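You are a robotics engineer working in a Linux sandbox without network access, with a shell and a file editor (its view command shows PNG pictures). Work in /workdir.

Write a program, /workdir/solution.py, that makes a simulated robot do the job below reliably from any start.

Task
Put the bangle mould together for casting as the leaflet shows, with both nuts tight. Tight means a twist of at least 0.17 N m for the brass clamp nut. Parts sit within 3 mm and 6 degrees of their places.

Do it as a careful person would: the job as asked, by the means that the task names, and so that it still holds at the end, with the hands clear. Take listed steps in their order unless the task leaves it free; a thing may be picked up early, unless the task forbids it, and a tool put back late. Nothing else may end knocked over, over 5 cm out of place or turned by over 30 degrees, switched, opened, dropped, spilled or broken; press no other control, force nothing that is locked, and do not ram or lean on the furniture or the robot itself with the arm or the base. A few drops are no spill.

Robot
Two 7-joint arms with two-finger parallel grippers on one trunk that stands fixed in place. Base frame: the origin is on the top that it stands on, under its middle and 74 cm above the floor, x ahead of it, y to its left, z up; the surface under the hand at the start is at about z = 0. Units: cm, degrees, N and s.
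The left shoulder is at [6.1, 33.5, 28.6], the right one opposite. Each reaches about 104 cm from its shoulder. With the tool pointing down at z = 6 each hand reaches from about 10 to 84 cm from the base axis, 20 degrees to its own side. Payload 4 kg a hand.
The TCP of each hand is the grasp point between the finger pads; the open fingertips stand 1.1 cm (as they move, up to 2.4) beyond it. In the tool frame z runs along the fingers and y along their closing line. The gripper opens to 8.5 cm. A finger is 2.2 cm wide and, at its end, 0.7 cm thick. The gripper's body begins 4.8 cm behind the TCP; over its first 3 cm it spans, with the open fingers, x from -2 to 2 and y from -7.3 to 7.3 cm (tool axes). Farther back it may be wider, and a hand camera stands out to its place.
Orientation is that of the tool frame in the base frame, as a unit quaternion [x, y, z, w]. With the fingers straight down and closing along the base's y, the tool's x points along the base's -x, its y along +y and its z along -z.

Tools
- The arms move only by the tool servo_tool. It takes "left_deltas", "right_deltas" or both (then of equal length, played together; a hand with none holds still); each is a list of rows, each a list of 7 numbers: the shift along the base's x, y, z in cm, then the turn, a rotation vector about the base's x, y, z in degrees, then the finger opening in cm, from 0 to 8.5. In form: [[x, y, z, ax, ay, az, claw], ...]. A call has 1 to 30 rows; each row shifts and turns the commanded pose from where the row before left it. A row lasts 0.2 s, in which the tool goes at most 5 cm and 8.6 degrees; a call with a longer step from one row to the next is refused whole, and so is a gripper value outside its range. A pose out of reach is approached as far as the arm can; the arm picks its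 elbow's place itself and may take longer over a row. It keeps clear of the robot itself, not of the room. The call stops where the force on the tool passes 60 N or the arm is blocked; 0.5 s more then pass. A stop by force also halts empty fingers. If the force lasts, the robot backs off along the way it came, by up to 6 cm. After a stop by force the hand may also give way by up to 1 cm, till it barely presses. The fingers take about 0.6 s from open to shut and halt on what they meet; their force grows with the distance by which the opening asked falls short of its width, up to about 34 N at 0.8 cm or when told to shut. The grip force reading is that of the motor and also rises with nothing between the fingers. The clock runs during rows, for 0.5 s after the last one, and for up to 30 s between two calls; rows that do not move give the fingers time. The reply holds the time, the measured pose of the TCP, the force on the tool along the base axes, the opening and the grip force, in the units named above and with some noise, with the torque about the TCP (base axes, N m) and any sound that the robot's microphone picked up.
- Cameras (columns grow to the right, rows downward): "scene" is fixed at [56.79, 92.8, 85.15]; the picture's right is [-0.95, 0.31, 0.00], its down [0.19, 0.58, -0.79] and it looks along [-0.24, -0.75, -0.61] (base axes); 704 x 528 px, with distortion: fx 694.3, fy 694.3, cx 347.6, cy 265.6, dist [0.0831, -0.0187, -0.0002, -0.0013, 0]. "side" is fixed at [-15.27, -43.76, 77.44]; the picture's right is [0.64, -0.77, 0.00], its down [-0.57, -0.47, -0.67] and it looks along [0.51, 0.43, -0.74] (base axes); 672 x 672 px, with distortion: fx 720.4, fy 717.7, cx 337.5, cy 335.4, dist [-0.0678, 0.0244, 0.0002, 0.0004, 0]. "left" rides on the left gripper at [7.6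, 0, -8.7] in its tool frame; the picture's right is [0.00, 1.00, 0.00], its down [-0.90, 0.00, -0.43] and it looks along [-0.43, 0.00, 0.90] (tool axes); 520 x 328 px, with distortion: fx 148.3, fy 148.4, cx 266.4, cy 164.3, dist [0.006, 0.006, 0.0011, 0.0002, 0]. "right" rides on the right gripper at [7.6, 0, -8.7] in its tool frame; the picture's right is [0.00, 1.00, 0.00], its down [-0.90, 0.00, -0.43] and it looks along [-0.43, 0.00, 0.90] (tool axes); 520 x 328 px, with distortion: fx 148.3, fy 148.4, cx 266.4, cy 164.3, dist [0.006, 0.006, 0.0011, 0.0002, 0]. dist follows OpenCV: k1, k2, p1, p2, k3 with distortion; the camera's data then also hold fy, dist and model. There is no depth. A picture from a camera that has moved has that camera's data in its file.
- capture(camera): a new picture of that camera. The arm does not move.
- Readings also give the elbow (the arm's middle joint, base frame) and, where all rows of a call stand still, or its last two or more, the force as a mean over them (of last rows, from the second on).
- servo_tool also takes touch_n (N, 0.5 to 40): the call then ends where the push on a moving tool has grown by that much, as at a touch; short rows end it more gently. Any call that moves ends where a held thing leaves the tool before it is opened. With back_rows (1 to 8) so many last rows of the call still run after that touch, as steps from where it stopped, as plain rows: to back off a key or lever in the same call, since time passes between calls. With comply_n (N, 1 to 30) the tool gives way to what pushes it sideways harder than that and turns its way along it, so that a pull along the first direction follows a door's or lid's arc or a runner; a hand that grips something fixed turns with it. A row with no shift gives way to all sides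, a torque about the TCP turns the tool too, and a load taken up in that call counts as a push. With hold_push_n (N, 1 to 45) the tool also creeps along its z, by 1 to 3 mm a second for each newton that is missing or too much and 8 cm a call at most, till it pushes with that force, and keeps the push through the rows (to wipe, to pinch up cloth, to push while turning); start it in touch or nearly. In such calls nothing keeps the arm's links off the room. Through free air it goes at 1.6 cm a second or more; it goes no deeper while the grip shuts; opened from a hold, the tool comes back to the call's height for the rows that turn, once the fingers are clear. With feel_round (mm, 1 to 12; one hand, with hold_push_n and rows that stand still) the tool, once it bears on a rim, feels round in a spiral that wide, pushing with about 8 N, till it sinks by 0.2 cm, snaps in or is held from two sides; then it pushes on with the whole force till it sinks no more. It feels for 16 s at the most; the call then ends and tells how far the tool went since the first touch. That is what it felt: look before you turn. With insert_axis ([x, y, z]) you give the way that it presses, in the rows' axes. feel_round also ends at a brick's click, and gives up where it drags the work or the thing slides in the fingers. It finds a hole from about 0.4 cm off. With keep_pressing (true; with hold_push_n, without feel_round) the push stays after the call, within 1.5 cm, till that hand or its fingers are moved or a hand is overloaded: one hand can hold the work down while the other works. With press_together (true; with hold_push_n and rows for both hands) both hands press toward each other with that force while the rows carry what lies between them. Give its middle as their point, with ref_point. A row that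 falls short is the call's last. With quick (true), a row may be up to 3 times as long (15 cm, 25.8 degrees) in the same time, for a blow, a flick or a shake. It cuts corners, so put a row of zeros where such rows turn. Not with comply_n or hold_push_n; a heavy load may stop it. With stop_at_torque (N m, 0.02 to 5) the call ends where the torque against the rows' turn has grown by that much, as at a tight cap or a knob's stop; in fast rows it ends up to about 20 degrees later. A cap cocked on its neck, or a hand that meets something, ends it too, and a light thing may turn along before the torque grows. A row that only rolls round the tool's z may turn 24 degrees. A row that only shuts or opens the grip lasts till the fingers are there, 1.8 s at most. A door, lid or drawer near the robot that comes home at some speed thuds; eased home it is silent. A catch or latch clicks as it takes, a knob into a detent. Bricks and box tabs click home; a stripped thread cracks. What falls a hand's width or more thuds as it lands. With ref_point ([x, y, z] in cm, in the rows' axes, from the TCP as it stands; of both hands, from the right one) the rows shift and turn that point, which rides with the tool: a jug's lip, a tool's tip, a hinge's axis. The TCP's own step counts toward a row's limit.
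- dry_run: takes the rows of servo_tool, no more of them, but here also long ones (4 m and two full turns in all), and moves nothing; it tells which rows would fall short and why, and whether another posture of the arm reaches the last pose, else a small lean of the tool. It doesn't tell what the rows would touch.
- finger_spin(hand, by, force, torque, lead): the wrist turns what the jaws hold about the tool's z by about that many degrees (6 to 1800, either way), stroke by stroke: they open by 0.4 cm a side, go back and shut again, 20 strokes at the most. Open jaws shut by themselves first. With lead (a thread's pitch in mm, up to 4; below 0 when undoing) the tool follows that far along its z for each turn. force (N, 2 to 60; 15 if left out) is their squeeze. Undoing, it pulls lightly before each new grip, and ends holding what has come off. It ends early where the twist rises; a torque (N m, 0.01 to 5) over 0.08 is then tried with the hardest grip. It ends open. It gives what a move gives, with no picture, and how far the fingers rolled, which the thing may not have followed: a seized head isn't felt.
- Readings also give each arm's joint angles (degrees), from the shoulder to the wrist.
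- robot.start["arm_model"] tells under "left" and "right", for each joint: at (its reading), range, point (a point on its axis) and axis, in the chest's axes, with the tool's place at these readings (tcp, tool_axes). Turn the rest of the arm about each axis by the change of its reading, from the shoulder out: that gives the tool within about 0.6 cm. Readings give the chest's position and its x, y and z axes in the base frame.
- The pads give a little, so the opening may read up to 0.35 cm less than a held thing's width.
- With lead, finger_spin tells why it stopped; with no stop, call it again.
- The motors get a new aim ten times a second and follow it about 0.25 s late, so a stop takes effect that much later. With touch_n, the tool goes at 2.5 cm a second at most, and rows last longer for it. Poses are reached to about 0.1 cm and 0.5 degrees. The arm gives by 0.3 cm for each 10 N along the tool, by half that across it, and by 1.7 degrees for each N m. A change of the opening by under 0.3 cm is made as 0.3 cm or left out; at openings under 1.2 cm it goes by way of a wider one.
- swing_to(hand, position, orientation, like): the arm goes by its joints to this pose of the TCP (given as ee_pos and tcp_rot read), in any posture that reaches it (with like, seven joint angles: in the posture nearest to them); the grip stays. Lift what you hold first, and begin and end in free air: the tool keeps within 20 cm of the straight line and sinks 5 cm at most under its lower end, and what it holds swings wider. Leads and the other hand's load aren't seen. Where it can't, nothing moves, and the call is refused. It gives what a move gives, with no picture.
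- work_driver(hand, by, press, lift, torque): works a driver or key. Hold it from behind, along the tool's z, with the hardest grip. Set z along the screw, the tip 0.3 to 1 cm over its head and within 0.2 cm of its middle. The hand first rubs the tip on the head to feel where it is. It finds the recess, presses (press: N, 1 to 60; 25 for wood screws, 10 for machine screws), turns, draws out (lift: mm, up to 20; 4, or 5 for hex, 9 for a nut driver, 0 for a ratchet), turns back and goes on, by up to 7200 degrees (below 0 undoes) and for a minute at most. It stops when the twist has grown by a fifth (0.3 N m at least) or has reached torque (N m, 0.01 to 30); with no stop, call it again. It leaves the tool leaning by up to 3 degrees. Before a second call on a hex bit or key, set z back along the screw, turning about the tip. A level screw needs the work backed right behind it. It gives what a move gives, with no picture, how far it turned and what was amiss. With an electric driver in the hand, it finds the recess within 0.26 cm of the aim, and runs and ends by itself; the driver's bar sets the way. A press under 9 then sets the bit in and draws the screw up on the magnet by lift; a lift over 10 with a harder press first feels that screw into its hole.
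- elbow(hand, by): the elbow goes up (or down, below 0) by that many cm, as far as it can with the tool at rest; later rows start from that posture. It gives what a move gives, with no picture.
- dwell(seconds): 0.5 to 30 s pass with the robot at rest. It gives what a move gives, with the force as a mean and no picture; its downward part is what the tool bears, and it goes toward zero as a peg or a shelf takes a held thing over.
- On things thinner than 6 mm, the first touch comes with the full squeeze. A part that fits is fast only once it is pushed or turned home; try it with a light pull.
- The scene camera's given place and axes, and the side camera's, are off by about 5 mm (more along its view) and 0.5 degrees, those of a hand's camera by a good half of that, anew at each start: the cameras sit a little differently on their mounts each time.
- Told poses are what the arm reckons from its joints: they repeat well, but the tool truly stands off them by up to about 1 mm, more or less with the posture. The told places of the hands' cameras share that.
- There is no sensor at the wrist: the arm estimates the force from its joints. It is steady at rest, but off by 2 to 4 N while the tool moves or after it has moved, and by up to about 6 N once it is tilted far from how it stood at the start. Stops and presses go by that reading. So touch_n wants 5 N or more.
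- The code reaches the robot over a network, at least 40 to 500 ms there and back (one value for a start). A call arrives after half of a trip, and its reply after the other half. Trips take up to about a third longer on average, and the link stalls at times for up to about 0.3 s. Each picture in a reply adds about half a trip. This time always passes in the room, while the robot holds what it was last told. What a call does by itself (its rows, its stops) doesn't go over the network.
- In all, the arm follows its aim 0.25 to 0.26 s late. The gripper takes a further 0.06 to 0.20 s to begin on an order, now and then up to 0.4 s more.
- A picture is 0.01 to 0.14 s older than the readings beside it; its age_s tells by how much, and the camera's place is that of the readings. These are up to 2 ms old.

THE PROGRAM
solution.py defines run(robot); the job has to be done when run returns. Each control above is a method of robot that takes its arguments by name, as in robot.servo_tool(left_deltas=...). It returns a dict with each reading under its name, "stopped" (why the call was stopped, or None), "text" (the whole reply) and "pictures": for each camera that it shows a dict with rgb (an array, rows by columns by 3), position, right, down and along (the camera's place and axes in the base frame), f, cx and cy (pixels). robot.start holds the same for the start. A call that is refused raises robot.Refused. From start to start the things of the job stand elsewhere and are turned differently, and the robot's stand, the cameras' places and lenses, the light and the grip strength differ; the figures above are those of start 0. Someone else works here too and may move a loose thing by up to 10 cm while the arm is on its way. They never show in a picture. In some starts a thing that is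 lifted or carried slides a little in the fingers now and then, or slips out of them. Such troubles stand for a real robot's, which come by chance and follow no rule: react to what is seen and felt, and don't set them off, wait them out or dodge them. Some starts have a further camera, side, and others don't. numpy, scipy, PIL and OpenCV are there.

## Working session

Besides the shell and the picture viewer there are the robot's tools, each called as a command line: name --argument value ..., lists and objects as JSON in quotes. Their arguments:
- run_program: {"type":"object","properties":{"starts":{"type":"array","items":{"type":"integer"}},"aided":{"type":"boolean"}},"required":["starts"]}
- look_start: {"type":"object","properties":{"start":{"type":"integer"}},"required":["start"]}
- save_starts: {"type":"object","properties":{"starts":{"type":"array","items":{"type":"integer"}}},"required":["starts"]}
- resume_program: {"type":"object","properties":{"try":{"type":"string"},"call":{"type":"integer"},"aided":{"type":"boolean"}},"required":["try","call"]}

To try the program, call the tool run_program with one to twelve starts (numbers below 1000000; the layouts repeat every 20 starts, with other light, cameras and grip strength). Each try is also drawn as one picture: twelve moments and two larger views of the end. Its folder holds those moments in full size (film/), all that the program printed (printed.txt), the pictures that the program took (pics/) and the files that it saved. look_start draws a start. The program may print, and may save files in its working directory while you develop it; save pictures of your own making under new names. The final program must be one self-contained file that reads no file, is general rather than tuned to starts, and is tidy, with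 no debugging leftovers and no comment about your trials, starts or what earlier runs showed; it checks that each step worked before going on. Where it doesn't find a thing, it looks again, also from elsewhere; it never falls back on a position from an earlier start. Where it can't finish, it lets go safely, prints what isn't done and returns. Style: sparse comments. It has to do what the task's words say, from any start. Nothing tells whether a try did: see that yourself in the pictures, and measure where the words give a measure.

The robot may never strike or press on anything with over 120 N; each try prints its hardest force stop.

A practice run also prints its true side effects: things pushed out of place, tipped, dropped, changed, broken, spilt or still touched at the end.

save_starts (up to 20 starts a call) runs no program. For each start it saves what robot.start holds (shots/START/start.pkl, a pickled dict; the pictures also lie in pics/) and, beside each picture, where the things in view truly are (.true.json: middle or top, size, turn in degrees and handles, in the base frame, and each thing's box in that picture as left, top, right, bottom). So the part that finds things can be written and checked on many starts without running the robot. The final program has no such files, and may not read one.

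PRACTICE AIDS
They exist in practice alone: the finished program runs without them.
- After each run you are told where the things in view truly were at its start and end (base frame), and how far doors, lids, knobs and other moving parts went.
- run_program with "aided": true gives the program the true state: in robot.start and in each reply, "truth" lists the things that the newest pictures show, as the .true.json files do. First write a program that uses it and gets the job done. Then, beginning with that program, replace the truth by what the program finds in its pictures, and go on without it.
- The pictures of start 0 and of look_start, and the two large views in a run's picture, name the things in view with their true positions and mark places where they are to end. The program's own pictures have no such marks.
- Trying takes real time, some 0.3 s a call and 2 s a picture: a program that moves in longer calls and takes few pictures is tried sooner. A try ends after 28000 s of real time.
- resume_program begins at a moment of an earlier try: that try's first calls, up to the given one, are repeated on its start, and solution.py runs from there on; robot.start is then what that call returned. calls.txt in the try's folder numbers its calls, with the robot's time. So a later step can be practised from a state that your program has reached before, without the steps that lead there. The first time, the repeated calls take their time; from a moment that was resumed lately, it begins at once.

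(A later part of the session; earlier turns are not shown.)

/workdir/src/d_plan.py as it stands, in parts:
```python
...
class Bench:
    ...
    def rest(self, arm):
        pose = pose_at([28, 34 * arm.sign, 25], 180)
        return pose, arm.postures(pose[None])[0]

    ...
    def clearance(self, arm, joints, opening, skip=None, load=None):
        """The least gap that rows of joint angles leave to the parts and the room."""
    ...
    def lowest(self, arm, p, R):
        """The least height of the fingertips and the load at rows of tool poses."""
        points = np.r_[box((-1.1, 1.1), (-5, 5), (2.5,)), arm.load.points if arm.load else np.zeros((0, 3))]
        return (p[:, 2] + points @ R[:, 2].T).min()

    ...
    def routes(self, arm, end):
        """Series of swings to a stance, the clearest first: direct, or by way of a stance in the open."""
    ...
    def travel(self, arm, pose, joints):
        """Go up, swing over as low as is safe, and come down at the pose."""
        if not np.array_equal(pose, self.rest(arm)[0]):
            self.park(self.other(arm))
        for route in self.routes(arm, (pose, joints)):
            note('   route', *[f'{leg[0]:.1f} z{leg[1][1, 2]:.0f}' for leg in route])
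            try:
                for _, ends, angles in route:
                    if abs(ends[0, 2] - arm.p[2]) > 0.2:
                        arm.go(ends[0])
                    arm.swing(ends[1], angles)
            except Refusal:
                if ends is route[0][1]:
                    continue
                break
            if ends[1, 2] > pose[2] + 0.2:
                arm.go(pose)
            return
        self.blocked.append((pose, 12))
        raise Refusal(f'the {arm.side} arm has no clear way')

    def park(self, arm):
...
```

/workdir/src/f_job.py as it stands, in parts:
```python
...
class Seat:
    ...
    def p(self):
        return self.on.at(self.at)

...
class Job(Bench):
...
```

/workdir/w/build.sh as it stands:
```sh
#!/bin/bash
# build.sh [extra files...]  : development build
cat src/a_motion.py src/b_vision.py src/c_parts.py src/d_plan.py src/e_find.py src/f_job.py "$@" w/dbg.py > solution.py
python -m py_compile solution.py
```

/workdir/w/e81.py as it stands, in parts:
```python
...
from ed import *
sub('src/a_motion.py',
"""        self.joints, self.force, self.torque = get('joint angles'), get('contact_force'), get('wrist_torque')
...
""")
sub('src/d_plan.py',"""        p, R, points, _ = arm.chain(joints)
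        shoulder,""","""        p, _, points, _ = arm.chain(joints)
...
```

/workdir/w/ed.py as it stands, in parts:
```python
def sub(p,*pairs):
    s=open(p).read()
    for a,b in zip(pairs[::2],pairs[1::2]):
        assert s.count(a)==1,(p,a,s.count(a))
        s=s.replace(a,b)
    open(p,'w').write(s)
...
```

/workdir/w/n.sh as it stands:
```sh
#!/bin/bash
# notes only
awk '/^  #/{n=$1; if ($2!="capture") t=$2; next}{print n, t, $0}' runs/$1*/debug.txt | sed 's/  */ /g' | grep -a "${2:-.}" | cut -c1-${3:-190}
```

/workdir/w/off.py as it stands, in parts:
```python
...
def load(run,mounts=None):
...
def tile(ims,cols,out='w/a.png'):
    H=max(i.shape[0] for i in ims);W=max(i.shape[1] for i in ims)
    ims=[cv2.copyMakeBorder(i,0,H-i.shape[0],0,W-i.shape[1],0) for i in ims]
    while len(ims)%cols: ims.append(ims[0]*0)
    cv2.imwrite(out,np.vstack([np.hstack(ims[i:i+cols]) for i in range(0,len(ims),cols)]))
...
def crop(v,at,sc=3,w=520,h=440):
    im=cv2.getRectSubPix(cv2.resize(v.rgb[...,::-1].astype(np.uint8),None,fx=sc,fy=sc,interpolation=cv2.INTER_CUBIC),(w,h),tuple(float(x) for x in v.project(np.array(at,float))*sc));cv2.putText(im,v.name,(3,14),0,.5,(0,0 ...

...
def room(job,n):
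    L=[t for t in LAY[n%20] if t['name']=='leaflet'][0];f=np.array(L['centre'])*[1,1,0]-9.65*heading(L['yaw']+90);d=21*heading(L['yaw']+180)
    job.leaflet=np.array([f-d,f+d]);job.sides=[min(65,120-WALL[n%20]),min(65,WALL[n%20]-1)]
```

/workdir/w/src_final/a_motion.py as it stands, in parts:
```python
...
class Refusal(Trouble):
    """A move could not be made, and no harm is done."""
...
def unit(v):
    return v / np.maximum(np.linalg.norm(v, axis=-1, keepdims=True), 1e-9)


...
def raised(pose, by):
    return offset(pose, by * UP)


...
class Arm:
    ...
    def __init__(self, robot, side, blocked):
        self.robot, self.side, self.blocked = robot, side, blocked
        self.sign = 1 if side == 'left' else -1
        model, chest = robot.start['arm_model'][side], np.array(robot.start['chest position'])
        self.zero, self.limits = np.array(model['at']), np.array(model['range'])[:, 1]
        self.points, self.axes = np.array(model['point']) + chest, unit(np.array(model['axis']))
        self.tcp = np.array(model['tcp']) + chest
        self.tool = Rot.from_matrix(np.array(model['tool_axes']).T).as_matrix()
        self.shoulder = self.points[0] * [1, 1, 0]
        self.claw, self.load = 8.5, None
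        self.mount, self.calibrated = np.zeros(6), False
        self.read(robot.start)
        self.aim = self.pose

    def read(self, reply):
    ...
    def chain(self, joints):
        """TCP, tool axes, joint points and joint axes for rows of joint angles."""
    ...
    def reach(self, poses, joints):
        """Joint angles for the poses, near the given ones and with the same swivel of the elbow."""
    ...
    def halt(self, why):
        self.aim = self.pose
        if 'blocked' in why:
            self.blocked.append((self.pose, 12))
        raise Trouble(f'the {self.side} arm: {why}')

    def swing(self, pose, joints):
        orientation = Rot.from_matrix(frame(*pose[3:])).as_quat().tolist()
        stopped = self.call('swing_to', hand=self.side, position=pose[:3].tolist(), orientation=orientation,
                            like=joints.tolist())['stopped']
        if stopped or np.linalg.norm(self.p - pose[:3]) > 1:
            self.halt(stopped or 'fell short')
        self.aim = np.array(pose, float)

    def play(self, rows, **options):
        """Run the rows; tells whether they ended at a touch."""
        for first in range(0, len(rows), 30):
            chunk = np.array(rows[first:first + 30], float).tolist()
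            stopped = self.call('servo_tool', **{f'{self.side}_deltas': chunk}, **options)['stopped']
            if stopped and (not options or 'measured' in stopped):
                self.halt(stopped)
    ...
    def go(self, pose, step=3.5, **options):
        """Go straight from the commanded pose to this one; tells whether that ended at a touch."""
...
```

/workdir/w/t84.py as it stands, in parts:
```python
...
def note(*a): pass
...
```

```bash
cd /workdir; cat w/grab.py; cat w/restore.py; cat > w/t94.py <<'E'
exec(open('w/off.py').read())
log=pickle.load(open('runs/052_start190/log.pkl','rb'))
job=Job(types.SimpleNamespace(start=log[0][2]));room(job,190)
for a in job.arms: a.read(log[297][2]);a.aim=a.pose
L=job.arms[0];print(L.pose,L.joints)
end=job.rest(L);print(end)
for h in (9,10,11,12,14,16,19,22,26,30,35):
    ends=np.array([raised(p,max(0,h-p[2])) for p in (L.aim,end[0])]);ang=L.reach(ends,np.array([L.joints,end[1]]))
    path=np.linspace(*ang,25);p,R=L.chain(path)[:2];way=unit(p[-1]-p[0]);stray=np.linalg.norm(p-p[0]-np.outer((p-p[0])@way,way),axis=1).max()
    print(h,ang[0].round(),job.clearance(L,path,8.5).min().round(1),round(job.lowest(L,p,R)-5,1),round(19-stray,1),round(p[:,2].min()-ends[:,2].min()+5,1))
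print([[round(l[0],1) for l in r] for r in job.routes(L,end)])
E
python w/t94.py
```

```text
# grab.py RUN CALL : save the job's state after that call (replaying the run's own code); also writes w/res.py to resume from it
import sys,base64;exec(open('w/replay.py').read())
run,upto=sys.argv[1],int(sys.argv[2]);g,job=replay(run,upto)
if not hasattr(job,'leaflet'):
    o={};exec(open('w/off.py').read(),o);o['room'](job,int(run.split('start')[1]))
S=dict(start=dict(job.robot.start,pictures={}),leaflet=job.leaflet,sides=job.sides,vacated=job.vacated,
 parts=[(p.kind.name,p.p,p.R,p.fitted,p.shifted,p.tight) for p in job.parts],
 arms=[dict({k:v for k,v in vars(a).items() if k not in('robot','load','blocked')},load=a.load and dict({k:v for k,v in vars(a.load).items() if k not in('part','kind','grasp')},i=job.parts.index(a.load.part))) for a in job.arms])
os.makedirs('w/st',exist_ok=True);pickle.dump(S,open(f'w/st/{run}_{upto}.pkl','wb'))
open('w/res.py','w').write(f'''

import pickle, base64
_S = pickle.loads(base64.b64decode({base64.b64encode(pickle.dumps(S))!r}))
'''+open('w/restore.py').read()+'''
_init = Job.__init__
def _new(self, robot):
    robot.start = {**_S['start'], **robot.start}; _init(self, robot); restore(self, _S)
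Job.__init__ = _new
Job.begin = lambda self: None
''')
def restore(job,s):
    KN={k.name:k for k in [BASE]+STEPS}
    for n,p,R,f,sh,t in s['parts']:
        q=Part(KN[n],p,R);q.fitted,q.shifted,q.tight=f,sh,t;job.parts.append(q)
    for a,d in zip(job.arms,s['arms']):
        d=dict(d);L=d.pop('load');vars(a).update(d);pad=lambda x:np.r_[x,np.zeros(6-len(x))];a.aim,a.pose=pad(a.aim),pad(a.pose)
        if L: L=dict(L,home=(pad(L['home'][0]),L['home'][1]))
        if L: a.load=Load.__new__(Load);vars(a.load).update(L);a.load.part=job.parts[L['i']];a.load.kind=a.load.part.kind;a.load.grasp=a.load.kind.grasps[0]
    job.leaflet,job.sides,job.vacated=s['leaflet'],s['sides'],s['vacated'];return job
[ 24.14  -30.01    7.    121.434 -40.281   0.081] [ 88.3  46.6  12.2 103.2 -45.2  -9.2  22.7]
(array([ 28.,  34.,  25., 180.,   0.,   0.]), array([ -2.904,  -8.146,   0.   , 125.197,  -0.001,  62.947,   2.905]))
9 [ 88.  44.  12. 103. -59.  -8.  37.] -6.8 1.4 3.9 5.0
10 [ 88.  43.  12. 103. -68.  -7.  47.] -6.5 2.4 4.0 5.0
11 [ 88.  42.  12. 102. -79.  -7.  57.] -6.2 3.4 3.8 5.0
12 [ 88.  41.  12. 102. -90.  -7.  69.] -6.2 4.4 3.5 5.0
14 [  88.   39.   12.  101. -112.   -7.   92.] -7.4 6.4 2.1 5.0
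16 [  88.   37.   12.  101. -129.   -9.  109.] -6.8 8.4 0.2 5.0
19 [  88.   34.   12.   99. -144.  -12.  125.] -7.5 11.4 -2.2 5.0
22 [  89.   31.   12.   97. -153.  -16.  135.] -7.6 14.4 -4.2 5.0
26 [  89.   28.   12.   94. -159.  -22.  142.] -8.1 18.2 -6.8 5.0
30 [  89.   25.   12.   90. -163.  -29.  147.] -8.4 22.2 -10.1 5.0
35 [  89.   23.   12.   84. -166.  -37.  151.] -8.5 27.2 -14.1 5.0
[]
```

```bash
cd /workdir; w/n.sh 052_start199 | awk '{n=substr($1,2)+0} n>=223 && n<=335' | grep -v route | cut -c1-200
```

```text
#223 381.6 track plate [ 0.07 -0.02 0. ] -0.20 m0.71 s0.95
#223 381.6 locate plate [22.95 4.49 3.95] t0 y-15.5 r0.84 m0.74 c0.91; [22.94 4.51 3.94] t1 y-15.4 r0.80 m0.75 c0.91;
#223 381.6 ports [0.32 0.4 0.44] [0.67 0.7 0.73] [ True False True]
#223 381.6 PICK nut right [ 30.52 -28.98 4.49 180. 0. 0. ] [-10. 29.18 -25. 141.6 46.42 16.53 -57.36] 
#229 395.3 locate nut [ 30.52 -28.9 1.89] t0 y-0.0 r0.81 m0.72 c0.82; [ 30.53 -28.92 2.92] t0 y-0.0 r0.33 m0.35 c0.59;
#235 403.8 in hand [ 0.17 0. -0.2 ] -0.0 0.70 [0.7 0.78]
#236 405.3 TROUBLE the right arm: stopped in row 4 (right hand): the held thing left the tool; the commanded pose is now the measured one
#238 408.5 shed 0.0 29.8
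#252 432.8 track plate [-0.04 0.04 0. ] -0.28 m0.71 s0.70
#252 432.8 locate nut [ 21.82 -23.24 1.88] t0 y0.0 r0.69 m0.77 c0.63; [ 21.82 -23.24 1.88] t0 y0.0 r0.69 m0.77 c0.63; [ 31.51 -30.04 2.18] t76 y96.1 r0.45 m0.49 c0.70;
#252 432.8 locate vent tube [ 21.73 -19.21 2.46] t0 y0.0 r0.79 m0.78 c0.82; [ 21.73 -19.21 2.46] t0 y0.0 r0.79 m0.78 c0.82;
#252 432.8 spigot 0 0
#252 432.8 locate pouring cone [ 25.41 -29.95 2.8 ] t0 y0.0 r0.76 m0.74 c0.84; [ 25.41 -29.95 2.8 ] t0 y0.0 r0.76 m0.74 c0.84;
#252 432.8 PICK nut right [ 31.35 -28.55 3.8 96.12 -40. 0. ] [ 64.17 46.45 25. 128.68 23.71 35.31 -148.93] RELAY 
#259 461.7 locate nut [ 31.75 -30.31 1.68] t0 y-0.0 r0.51 m0.57 c0.67; [ 31.76 -30.3 1.71] t0 y-0.0 r0.50 m0.57 c0.66;
#259 461.7 TROUBLE the nut keeps moving
#259 461.7 PICK nut right [ 31.75 -30.31 4.27 150. 0. 0. ] [ 5.7 27.33 0. 140.58 -0.02 12.09 -35.68] 
#267 477.8 locate nut [ 31.59 -30.36 1.66] t0 y-0.0 r0.57 m0.54 c0.71; [ 31.46 -30.01 2.04] t45 y-51.4 r0.57 m0.75 c0.76;
#273 487.9 in hand [0.07 0. 0.4 ] 0.0 0.49 [0.39 0.5 0.49 0.59 0.42 0.51]
#275 489.7 in hand [-0.01 0. -0.02] 0.0 0.41 [0.41 0.52 0.44 0.52 0.45 0.55]
#278 494.8 in hand [ 0. 0. -0.] 0.0 0.57 [0.57 0.59 0.59 0.58 0.55 0.64]
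#280 496.9 in hand [0. 0. 0.01] -0.0 0.52 [0.52 0.59 0.55 0.61 0.58 0.61]
#282 498.8 in hand [-0. 0. 0.04] 0.0 0.53 [0.53 0.64 0.51 0.66 0.5 0.67]
#282 498.8 track plate [ 0.02 -0.03 0. ] 0.25 m0.71 s0.77
#282 498.8 PLACE nut [ 27.66 3.18 8.64 165. -0.22 0. ] [ 59.08 32.35 0. 108.97 0.33 38.62 -74.33]
#284 504.4 gauge -0.29
#288 510.7 lowered 0 -0.35 [0. 0. 0.] 0.0
#291 513.1 in hand [ 0. 0. -0.01] -0.0 0.57 [0.57 0.6 0.6 0.61 0.6 0.64]
#293 515.2 in hand [-0. 0. -0.02] 0.0 0.58 [0.58 0.57 0.59 0.62 0.61 0.61]
#295 517.1 in hand [ 0. 0. -0.04] 0.0 0.49 [0.49 0.58 0.38 0.6 0.46 0.6 ]
#295 517.1 track plate [ 0.01 -0.01 0. ] 0.16 m0.72 s0.76
#295 517.1 PLACE nut [ 27.69 3.17 8.35 165. -0.22 0. ] [ 59.03 32.67 0. 109.11 0.34 38.16 -74.29]
#297 522.5 gauge -0.03
#301 528.8 lowered 0 -0.32 [0. 0. 0.] 0.0
#304 531.2 in hand [ 0. -0. -0.03] -0.0 0.55 [0.55 0.68 0.32 0.45 0.58 0.7 ]
#306 533.3 in hand [ 0. -0. -0.01] -0.0 0.52 [0.52 0.57 0.54 0.45 0.57 0.57]
#308 535.2 in hand [ 0. -0. -0.09] -0.0 0.39 [0.39 0.53 0.41 0.52 0.48 0.56]
#308 535.2 track plate [0. 0.01 0. ] -0.05 m0.72 s0.76
#308 535.2 PLACE nut [ 27.7 3.17 8.32 165. -0.22 0. ] [ 59.02 32.71 0. 109.11 0.34 38.12 -74.28]
#310 540.8 gauge -0.07
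#314 547.0 lowered 0 -0.25 [0. 0. 0.] 0.0
#322 555.4 track plate [-0.01 -0.01 0. ] -0.07 m0.74 s0.86
#322 555.4 locate nut [26.27 4.04 5.33] t0 y-0.0 r0.46 m0.61 c0.49; [26.28 4.03 5.33] t0 y-0.0 r0.45 m0.61 c0.48;
#322 555.4 TROUBLE the nut did not stay in its place
#322 555.4 PICK nut left [ 26.27 4.04 7.92 150. 0. 0. ] [ 54.78 27.4 0. 122.04 0. 30.57 -24.79] 
#329 572.3 locate nut [26.35 4.05 5.48] t0 y-0.0 r0.68 m0.70 c0.60; [26.35 4.05 5.49] t0 y-0.0 r0.60 m0.70 c0.60;
#335 582.9 in hand [ 0.06 0. -0.11] -0.0 0.73 [0.73 0.76]
```

```bash
cd /workdir; cat > w/t95.py <<'E'
exec(open('w/off.py').read())
arms,V,log=load('052_start199')
ks=[k for k in sorted(V) if 252<=k<=330];print(ks)
ims=[]
for k in ks:
    v=V[k];at=[31.5,-29.5,1.5] if k<270 else v.tool_p-[0,0,3] if k<315 else [27,3.5,5]
    ims.append(crop(v,at,3,260,260))
tile(ims,6)
E
python w/t95.py
```

```text
[252, 255, 257, 259, 263, 265, 267, 273, 275, 278, 280, 282, 291, 293, 295, 304, 306, 308, 318, 320, 322, 325, 327, 329]
```

View /workdir/w/a.png

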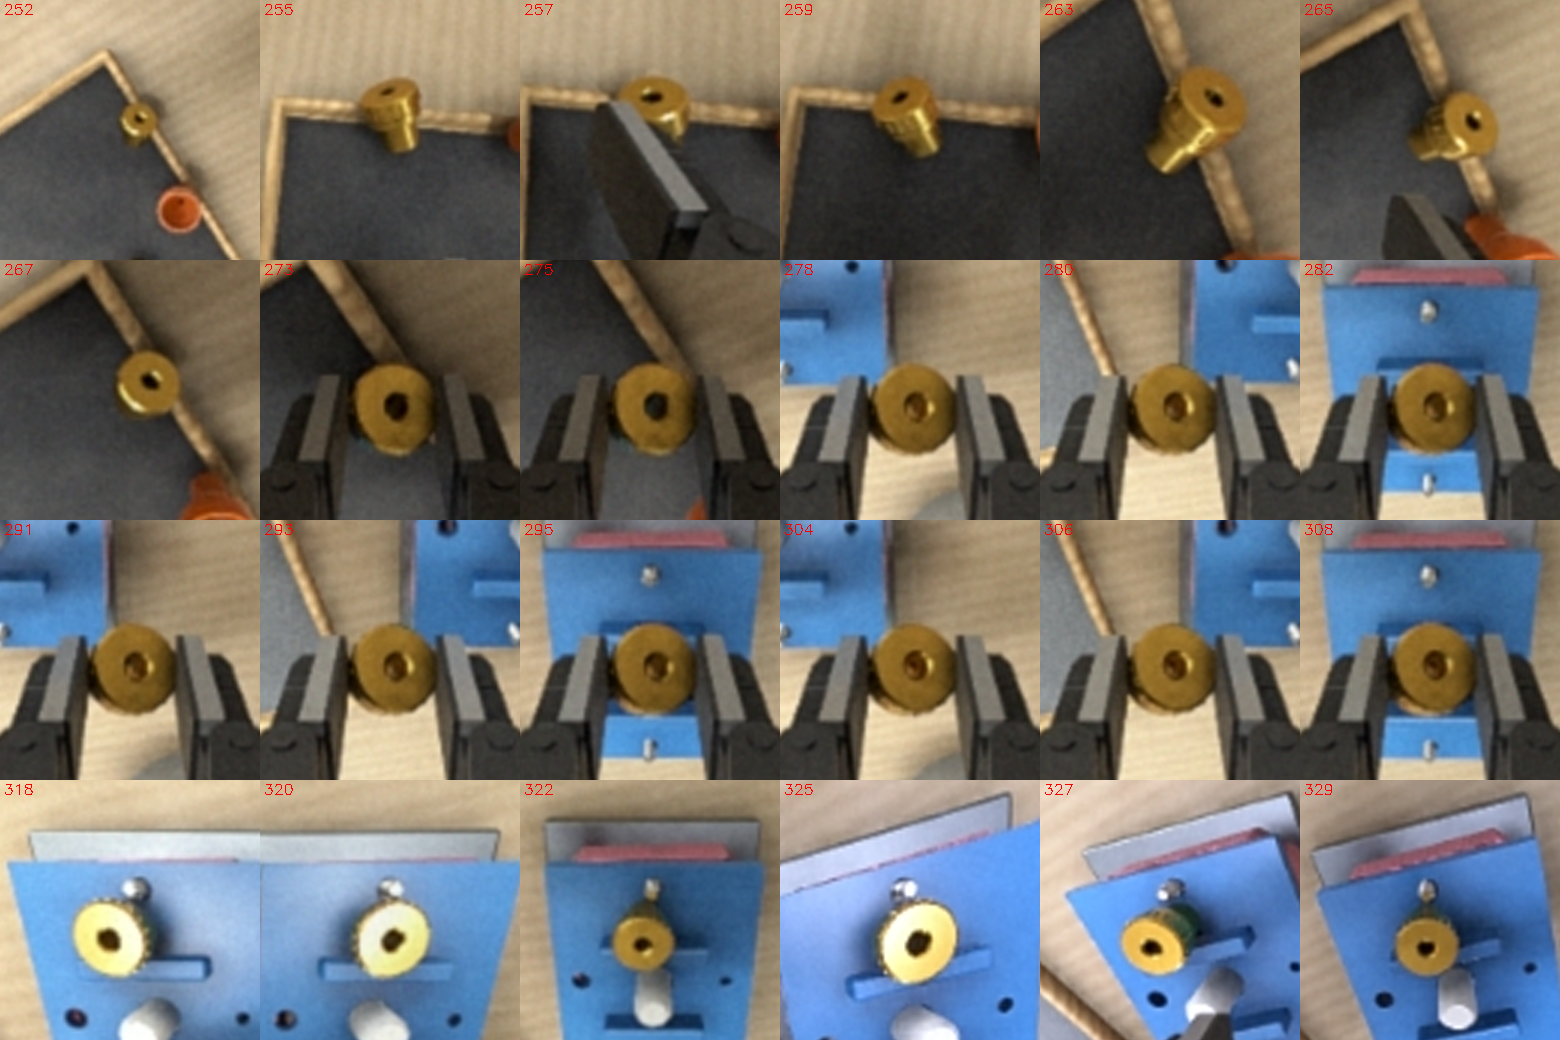

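```bash
cd /workdir; cat > /tmp/e.py <<'E'
exec(open('w/ed.py').read())
sub('src/a_motion.py',"        self.claw, self.load = 8.5, None\n","        self.claw, self.load, self.entry = 8.5, None, None\n",
"""            self.halt(stopped or 'fell short')
        self.aim = np.array(pose, float)
""","""            self.halt(stopped or 'fell short')
        self.aim = self.entry = np.array(pose, float)

    def back_out(self):
        \"\"\"Go back to where the last swing ended, with room for a load.\"\"\"
        entry, self.entry = raised(self.entry, 3 * bool(self.load)), None
        self.go(raised(self.aim, max(0, entry[2] - self.aim[2])), 2.0)
        self.go(entry, 2.0)
""")
sub('src/d_plan.py',"""        self.blocked.append((pose, 12))
        raise Refusal(f'the {arm.side} arm has no clear way')
""","""        if arm.entry is not None:
            note('BACK OUT', arm.side, arm.entry)
            arm.back_out()
            return self.travel(arm, pose, joints)
        self.blocked.append((pose, 12))
        raise Refusal(f'the {arm.side} arm has no clear way')
""")
E
python /tmp/e.py; cat w/replay.py; grep -c "no clear way" runs/04[6-9]*/debug.txt runs/052*/debug.txt | grep -v ":0"; grep -c "refused" runs/04[6-9]*/debug.txt runs/052*/debug.txt | grep -v ":0"
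```

```text
import sys,glob,pickle,types,os,time
class Done(BaseException): pass
class Replay:
    class Refused(Exception): pass
    def __init__(s,run,upto=10**9):
        d='runs/'+run;s.log=pickle.load(open(d+'/log.pkl','rb'));s.start=s.log[0][2];s.i=0;s.upto=upto
        import cv2
        s.start=dict(s.start,pictures={c:dict(p,rgb=cv2.imread(f'{d}/pics/000_{c}.png')[...,::-1]) for c,p in s.start['pictures'].items() if c in('left','right')})
        f=[f for f in sorted(glob.glob(d+'/pics/*.png'),key=lambda f:int(f.split('/')[-1].split('_')[0])) if '/000_' not in f]
        s.files=f[-sum(len(o['pictures']) for _,_,o in s.log[1:]):]
    def __getattr__(s,name):
        def call(**kw):
            import cv2
            s.i+=1
            if s.i>=len(s.log) or s.i>s.upto: raise Done('end')
            n,k,o=s.log[s.i]
            if n!=name: raise Done(f'mismatch {s.i} {n} {name}')
            o=dict(o);o['pictures']={c:dict(p,rgb=cv2.imread(s.files.pop(0))[...,::-1]) for c,p in o['pictures'].items()}
            return o
        return call
def replay(run,upto=10**9,own=True,quiet=True):
    g={}
    src=open(f'runs/{run}/solution.py').read().split("_log = open('debug.txt'")[0] if own else ''.join(open(f).read() for f in sorted(glob.glob('src/*.py')))
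    exec(compile(src,'sol','exec'),g);g['np'].set_printoptions(suppress=True,precision=2,linewidth=170)
    r=Replay(run,upto);g['note']=(lambda *a:None) if quiet else (lambda *a:print(r.i,*a));job=g['Job'](r)
    try: job.assemble()
    except (Done,g['Trouble']) as e: print('stopped',r.i,repr(e))
    return g,job
runs/052_start190/debug.txt:16
```

```bash
cd /workdir; time python w/grab.py 052_start190 278 && w/build.sh w/res.py && python - <<'E'
import pickle
S=pickle.load(open('w/st/052_start190_278.pkl','rb'));print([(p[0],p[1].round(1),p[3]) for p in S['parts']])
E
grep -n "^27[5-9]\|^ *27[5-9]" runs/052_start190/calls.txt | head; sed -n 1,5p runs/052_start190/calls.txt
```

```text
stopped 279 Done('end')
[('nut', array([18.7,  9.5,  4.6]), True), ('plate', array([19.9,  4.8,  3.2]), True), ('half shell', array([19.9,  4.8,  1.2]), True), ('half shell', array([20. ,  4.8,  1.2]), True), ('core', array([19.9,  4.7,  1.2]), True), ('base', array([19.9,  4.8,  0. ]), True), ('nut', array([ 25.6, -32.5,   0.9]), False), ('vent tube', array([ 18.7, -34.4,   0.1]), False), ('pouring cone', array([ 18. , -11.8,   1. ]), False)]
275:275 511.3 s servo_tool
276:276 511.3 s capture
277:277 513.0 s servo_tool
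278:278 513.0 s capture
279:279 521.9 s swing_to
1 1.3 s servo_tool
2 2.3 s servo_tool
3 10.2 s swing_to
4 18.5 s swing_to
5 22.3 s swing_to
real	1m51.975s
user	1m56.300s
sys	0m0.400s
```

resume_program --try "052_start190" --call 278

```text
start 190: the program ran to its end; ended at 1210 s after 188 calls; force stops 0; side effects: none; picture: runs/053_start190/film.png
truly, at the start (base frame, cm): mould base plate middle [19.9, 4.7, 2.5], turned 104.0 degrees; mould core middle [18.8, 24.2, 3.2], turned 38.0 degrees; pink half shell middle [29.8, 31.2, 1.5], turned -90.0 degrees; pink half shell middle [30.0, 18.5, 1.5], turned 90.0 degrees; blue mould plate middle [29.3, -14.5, 1.6], turned -11.0 degrees; orange pouring cone middle [18.1, -11.8, 3.1], turned -88.0 degrees; green vent tube middle [18.7, -34.3, 2.0], turned 132.0 degrees; brass clamp nut middle [27.8, -32.2, 1.3], turned -95.0 degrees; brass clamp nut middle [20.7, -26.2, 1.8], turned -88.0 degrees; leaflet middle [50.5, 11.5, 13.3], turned -87.0 degrees; grey felt tray middle [25.8, 26.0, 0.6], turned -90.0 degrees; black felt tray middle [25.7, -18.1, 0.9], turned -88.0 degrees
truly, at the end (base frame, cm): mould base plate middle [19.9, 4.7, 2.5], turned 104.0 degrees; mould core middle [19.9, 4.7, 3.9], turned 7.0 degrees; pink half shell middle [20.6, 1.9, 2.2], turned -76.0 degrees; pink half shell middle [19.2, 7.6, 2.2], turned 104.0 degrees; blue mould plate middle [19.9, 4.8, 4.3], turned -76.0 degrees; orange pouring cone middle [23.2, 5.6, 5.3], turned -169.0 degrees; green vent tube middle [16.5, 4.0, 5.2], turned -168.0 degrees; brass clamp nut middle [21.1, 0.0, 5.3], turned 30.0 degrees; brass clamp nut middle [18.7, 9.5, 5.3], turned -93.0 degrees; grey felt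 tray middle [25.8, 26.0, 0.6], turned -90.0 degrees; black felt tray middle [25.7, -18.0, 0.9], turned -88.0 degrees; leaflet middle [50.5, 11.5, 13.3], turned -87.0 degrees
The mould is put together and both nuts are tight.
```

```bash
cd /workdir; w/s.sh 053_start190; w/n.sh 053_start190 | head -40 | cut -c1-200; grep "^  #" runs/053_start190/debug.txt | sed -n 12,26p | cut -c1-220
```

```text
#24 !the nut lies awkwardly 
#24 574.7 nut l 30,19 y195 l0 G:0.02 L:-0.1 
#60 626.5 SPIN left N4.57/0.76 N3.99/0.77 
#86 858.1 SPIN right N4.59/0.64 N4.03/0.67 
#111 1095.8 vent tube r 19,-34 y180 l25 G:-0.01 L:-0.0 
#146 1146.9 pouring cone r 18,-12 y300 l0 G:-0.0 L:-0.0 
#181 1196.8 REVIEW
 PICK nut left [ 24.07 -30.04 2.82 121.61 -40. 0. ] [ 64.49 55.13 -25. 101.72 -61.5 -33.27 54.71] RELAY 
 route 1.3 z25
#1 521.6 route 1.3 z9
#7 529.5 locate nut [ 24.95 -31.28 1. ] t76 y121.5 r0.86 m0.84 c0.69; [ 24.96 -31.28 1. ] t74 y121.3 r0.82 m0.86 c0.69;
#14 541.1 in hand [-0.03 0. -0.02] -0.0 0.85 [0.85 0.85]
#16 542.6 in hand [ 0.04 0. -0.06] -0.0 0.92 [0.92 0.91]
#16 542.6 shift 1.2 [ 30.64 17.76 3.78 120. 35.92 0. ]
#16 542.6 BACK OUT left [ 25.38 -21.14 9.28 96.61 -40. 0. ]
#18 551.2 route 1.2 z22 1.3 z10
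#24 574.7 TROUBLE the nut lies awkwardly
#24 574.7 PICK nut left [ 30.01 18.87 4.51 195. 0. 0. ] [ 30.22 27.85 0. 136.98 -0.01 15.17 -45.21] 
#24 574.7 route 1.3 z11
#31 584.4 locate nut [29.97 18.85 1.88] t0 y29.8 r0.72 m0.70 c0.68; [29.96 18.85 1.86] t0 y0.0 r0.64 m0.70 c0.68;
#37 597.0 in hand [0.05 0. 0.03] 0.0 0.78 [0.78 0.85]
#39 598.5 in hand [ 0. -0. 0.02] 0.0 0.83 [0.83 0.86]
#39 598.5 route 1.3 z14
#42 604.2 in hand [ 0.01 0. -0.06] -0.0 0.82 [0.82 0.82]
#44 605.9 in hand [ 0.01 0. -0.06] 0.0 0.84 [0.84 0.84]
#46 607.7 in hand [ 0.01 0. -0.04] -0.0 0.76 [0.76 0.76]
#46 607.7 track plate [-0.03 0.03 0. ] 0.21 m0.80 s0.59
#46 607.7 PLACE nut [ 21.08 0.01 8.66 105. 0.05 0. ] [ 65.24 27.22 0. 119.91 0.01 32.92 9.75]
#48 612.9 gauge 0.02
#52 618.4 lowered 0 -0.06 [0. 0. 0.] 0.0
#54 621.6 route 1.3 z14
#60 626.5 track plate [-0. -0. 0.] -0.06 m0.82 s0.73
#60 626.5 locate nut [21.11 -0.02 6.05] t0 y-76.2 r0.76 m0.72 c0.72; [21.11 -0.02 7.45] t0 y-76.2 r0.35 m0.40 c0.55;
#60 626.5 SPIN left [ 21.11 -0.02 8.64 -160.41 0. 0. ] [ 65.2 27.26 0. 119.87 -0. 32.86 -84.79]
#60 626.5 route 1.3 z14
#66 637.0 track plate [ 0.03 -0.04 0. ] -0.31 m0.77 s0.75
#66 637.0 nut [-0.01 0.05 -0.04] 4.573585807648527 0.76
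#78 848.0 route 1.0 z22
#86 858.1 track plate [-0. -0.01 0. ] 0.06 m0.76 s0.76
#86 858.1 nut [-0.03 -0. -0.58] 3.9945307234333134 0.77
#86 858.1 SPIN right [ 18.75 9.46 8.63 -21.73 0. 0. ] [ 73.08 34.33 0. 104.74 -0. 40.92 85.19]
#86 858.1 route 1.3 z25
#87 863.9 route 1.3 z14
#93 873.0 track plate [-0.06 0.04 0. ] 0.01 m0.72 s0.78
#93 873.0 nut [ 0.04 -0.02 -0.02] 4.592856415287467 0.64
#105 1089.5 route 1.3 z14
#111 1095.8 track plate [0.01 0.01 0. ] -0.07 m0.73 s0.78
  #12 539.7 servo_tool l  [24.22, -30.2, 2.99] F [-1.1, 0.4, 5.2] T [-0.3, 0.11, 0.11] w 3.56 0.1 J [85, 52, 7, 103, -42, -15, 20]
  #13 541.1 servo_tool l  [24.23, -29.99, 2.85] F [-0.5, -1.4, 3.7] T [-0.03, 0.09, 0.32] w 2.32 33.8 J [84, 51, 6, 103, -41, -15, 20]
  #14 capture {'camera': 'left'}
  #15 542.6 servo_tool l  [24.14, -30.0, 5.23] F [-0.9, 0.8, -0.5] T [-0.32, 0.15, 0.04] w 2.32 34.3 J [87, 49, 10, 103, -43, -11, 21]
  #16 capture {'camera': 'left'}
  #17 549.4 servo_tool l  [24.15, -30.06, 12.32] F [-0.9, 0.6, 1.0] T [-0.18, 0.21, 0.08] w 2.32 33.7 J [97, 42, 25, 102, -47, 2, 22]
  #18 551.2 servo_tool l  [25.37, -21.21, 12.3] F [0.3, -0.1, 0.9] T [-0.01, 0.32, 0.15] w 2.32 33.4 J [44, 37, -28, 117, -11, -9, 35]
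  #19 560.7 swing_to l {'position': [28.0, 5.0, 22.0]} [28.0, 4.98, 22.01] F [-0.1, -2.1, 0.7] T [0.09, 0.22, 0.0] w 2.32 34.3 J [50, 12, -1, 110, 0, 58, 128]
  #20 567.4 swing_to l {'position': [30.63831789638478, 17.757006338056865, 10.0]} [30.65, 17.73, 10.04] F [-1.8, -1.3, -0.5] T [0.03, -0.1, 0.02] w 2.32 33.7 J [42, 40, -1, 104, 11, 71, 10]
  #21 568.7 servo_tool l  [30.62, 17.77, 6.25] F [-1.3, -0.8, 0.4] T [0.02, 0.05, 0.0] w 2.32 34.2 J [42, 45, -1, 104, 12, 66, 9]
  #22 571.5 servo_tool l {'touch_n': 7} [30.67, 17.73, 3.77] F [-0.7, -2.4, 0.5] T [0.18, 0.16, -0.02] w 2.32 34.2 J [42, 48, 0, 104, 12, 63, 9] stopped in row 11 (left hand): the force on the tool changed by as much as 
  #23 572.9 servo_tool l  [30.67, 17.73, 3.77] F [-0.7, -2.5, 0.2] T [0.18, 0.18, -0.04] w 3.25 0.1 J [42, 48, 0, 104, 12, 63, 9]
  #24 574.7 servo_tool l  [30.67, 17.73, 8.23] F [0.0, -1.2, -0.5] T [0.14, 0.23, 0.0] w 3.25 0.1 J [42, 43, -1, 104, 12, 68, 10]
  #25 576.5 servo_tool l  [30.64, 17.75, 11.01] F [-1.7, -0.1, -0.7] T [-0.05, 0.05, 0.02] w 8.51 0.1 J [42, 40, -1, 103, 11, 72, 10]
  #26 580.9 swing_to l {'position': [24.850814954150906, 11.498090991479769, 11.209529418077693]} [24.87, 11.51, 11.2] F [-1.2, -0.8, -0.2] T [0.11, 0.07, 0.15] w 8.51 0.2 J [49, 17, 0, 131, 0, 32, -63]
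```

```bash
cd /workdir; w/build.sh; rm -rf w/src_054; cp -r src w/src_054; df -h . | tail -1
```

```text
/dev/vda        252G  7.6G   74G  10% /
```

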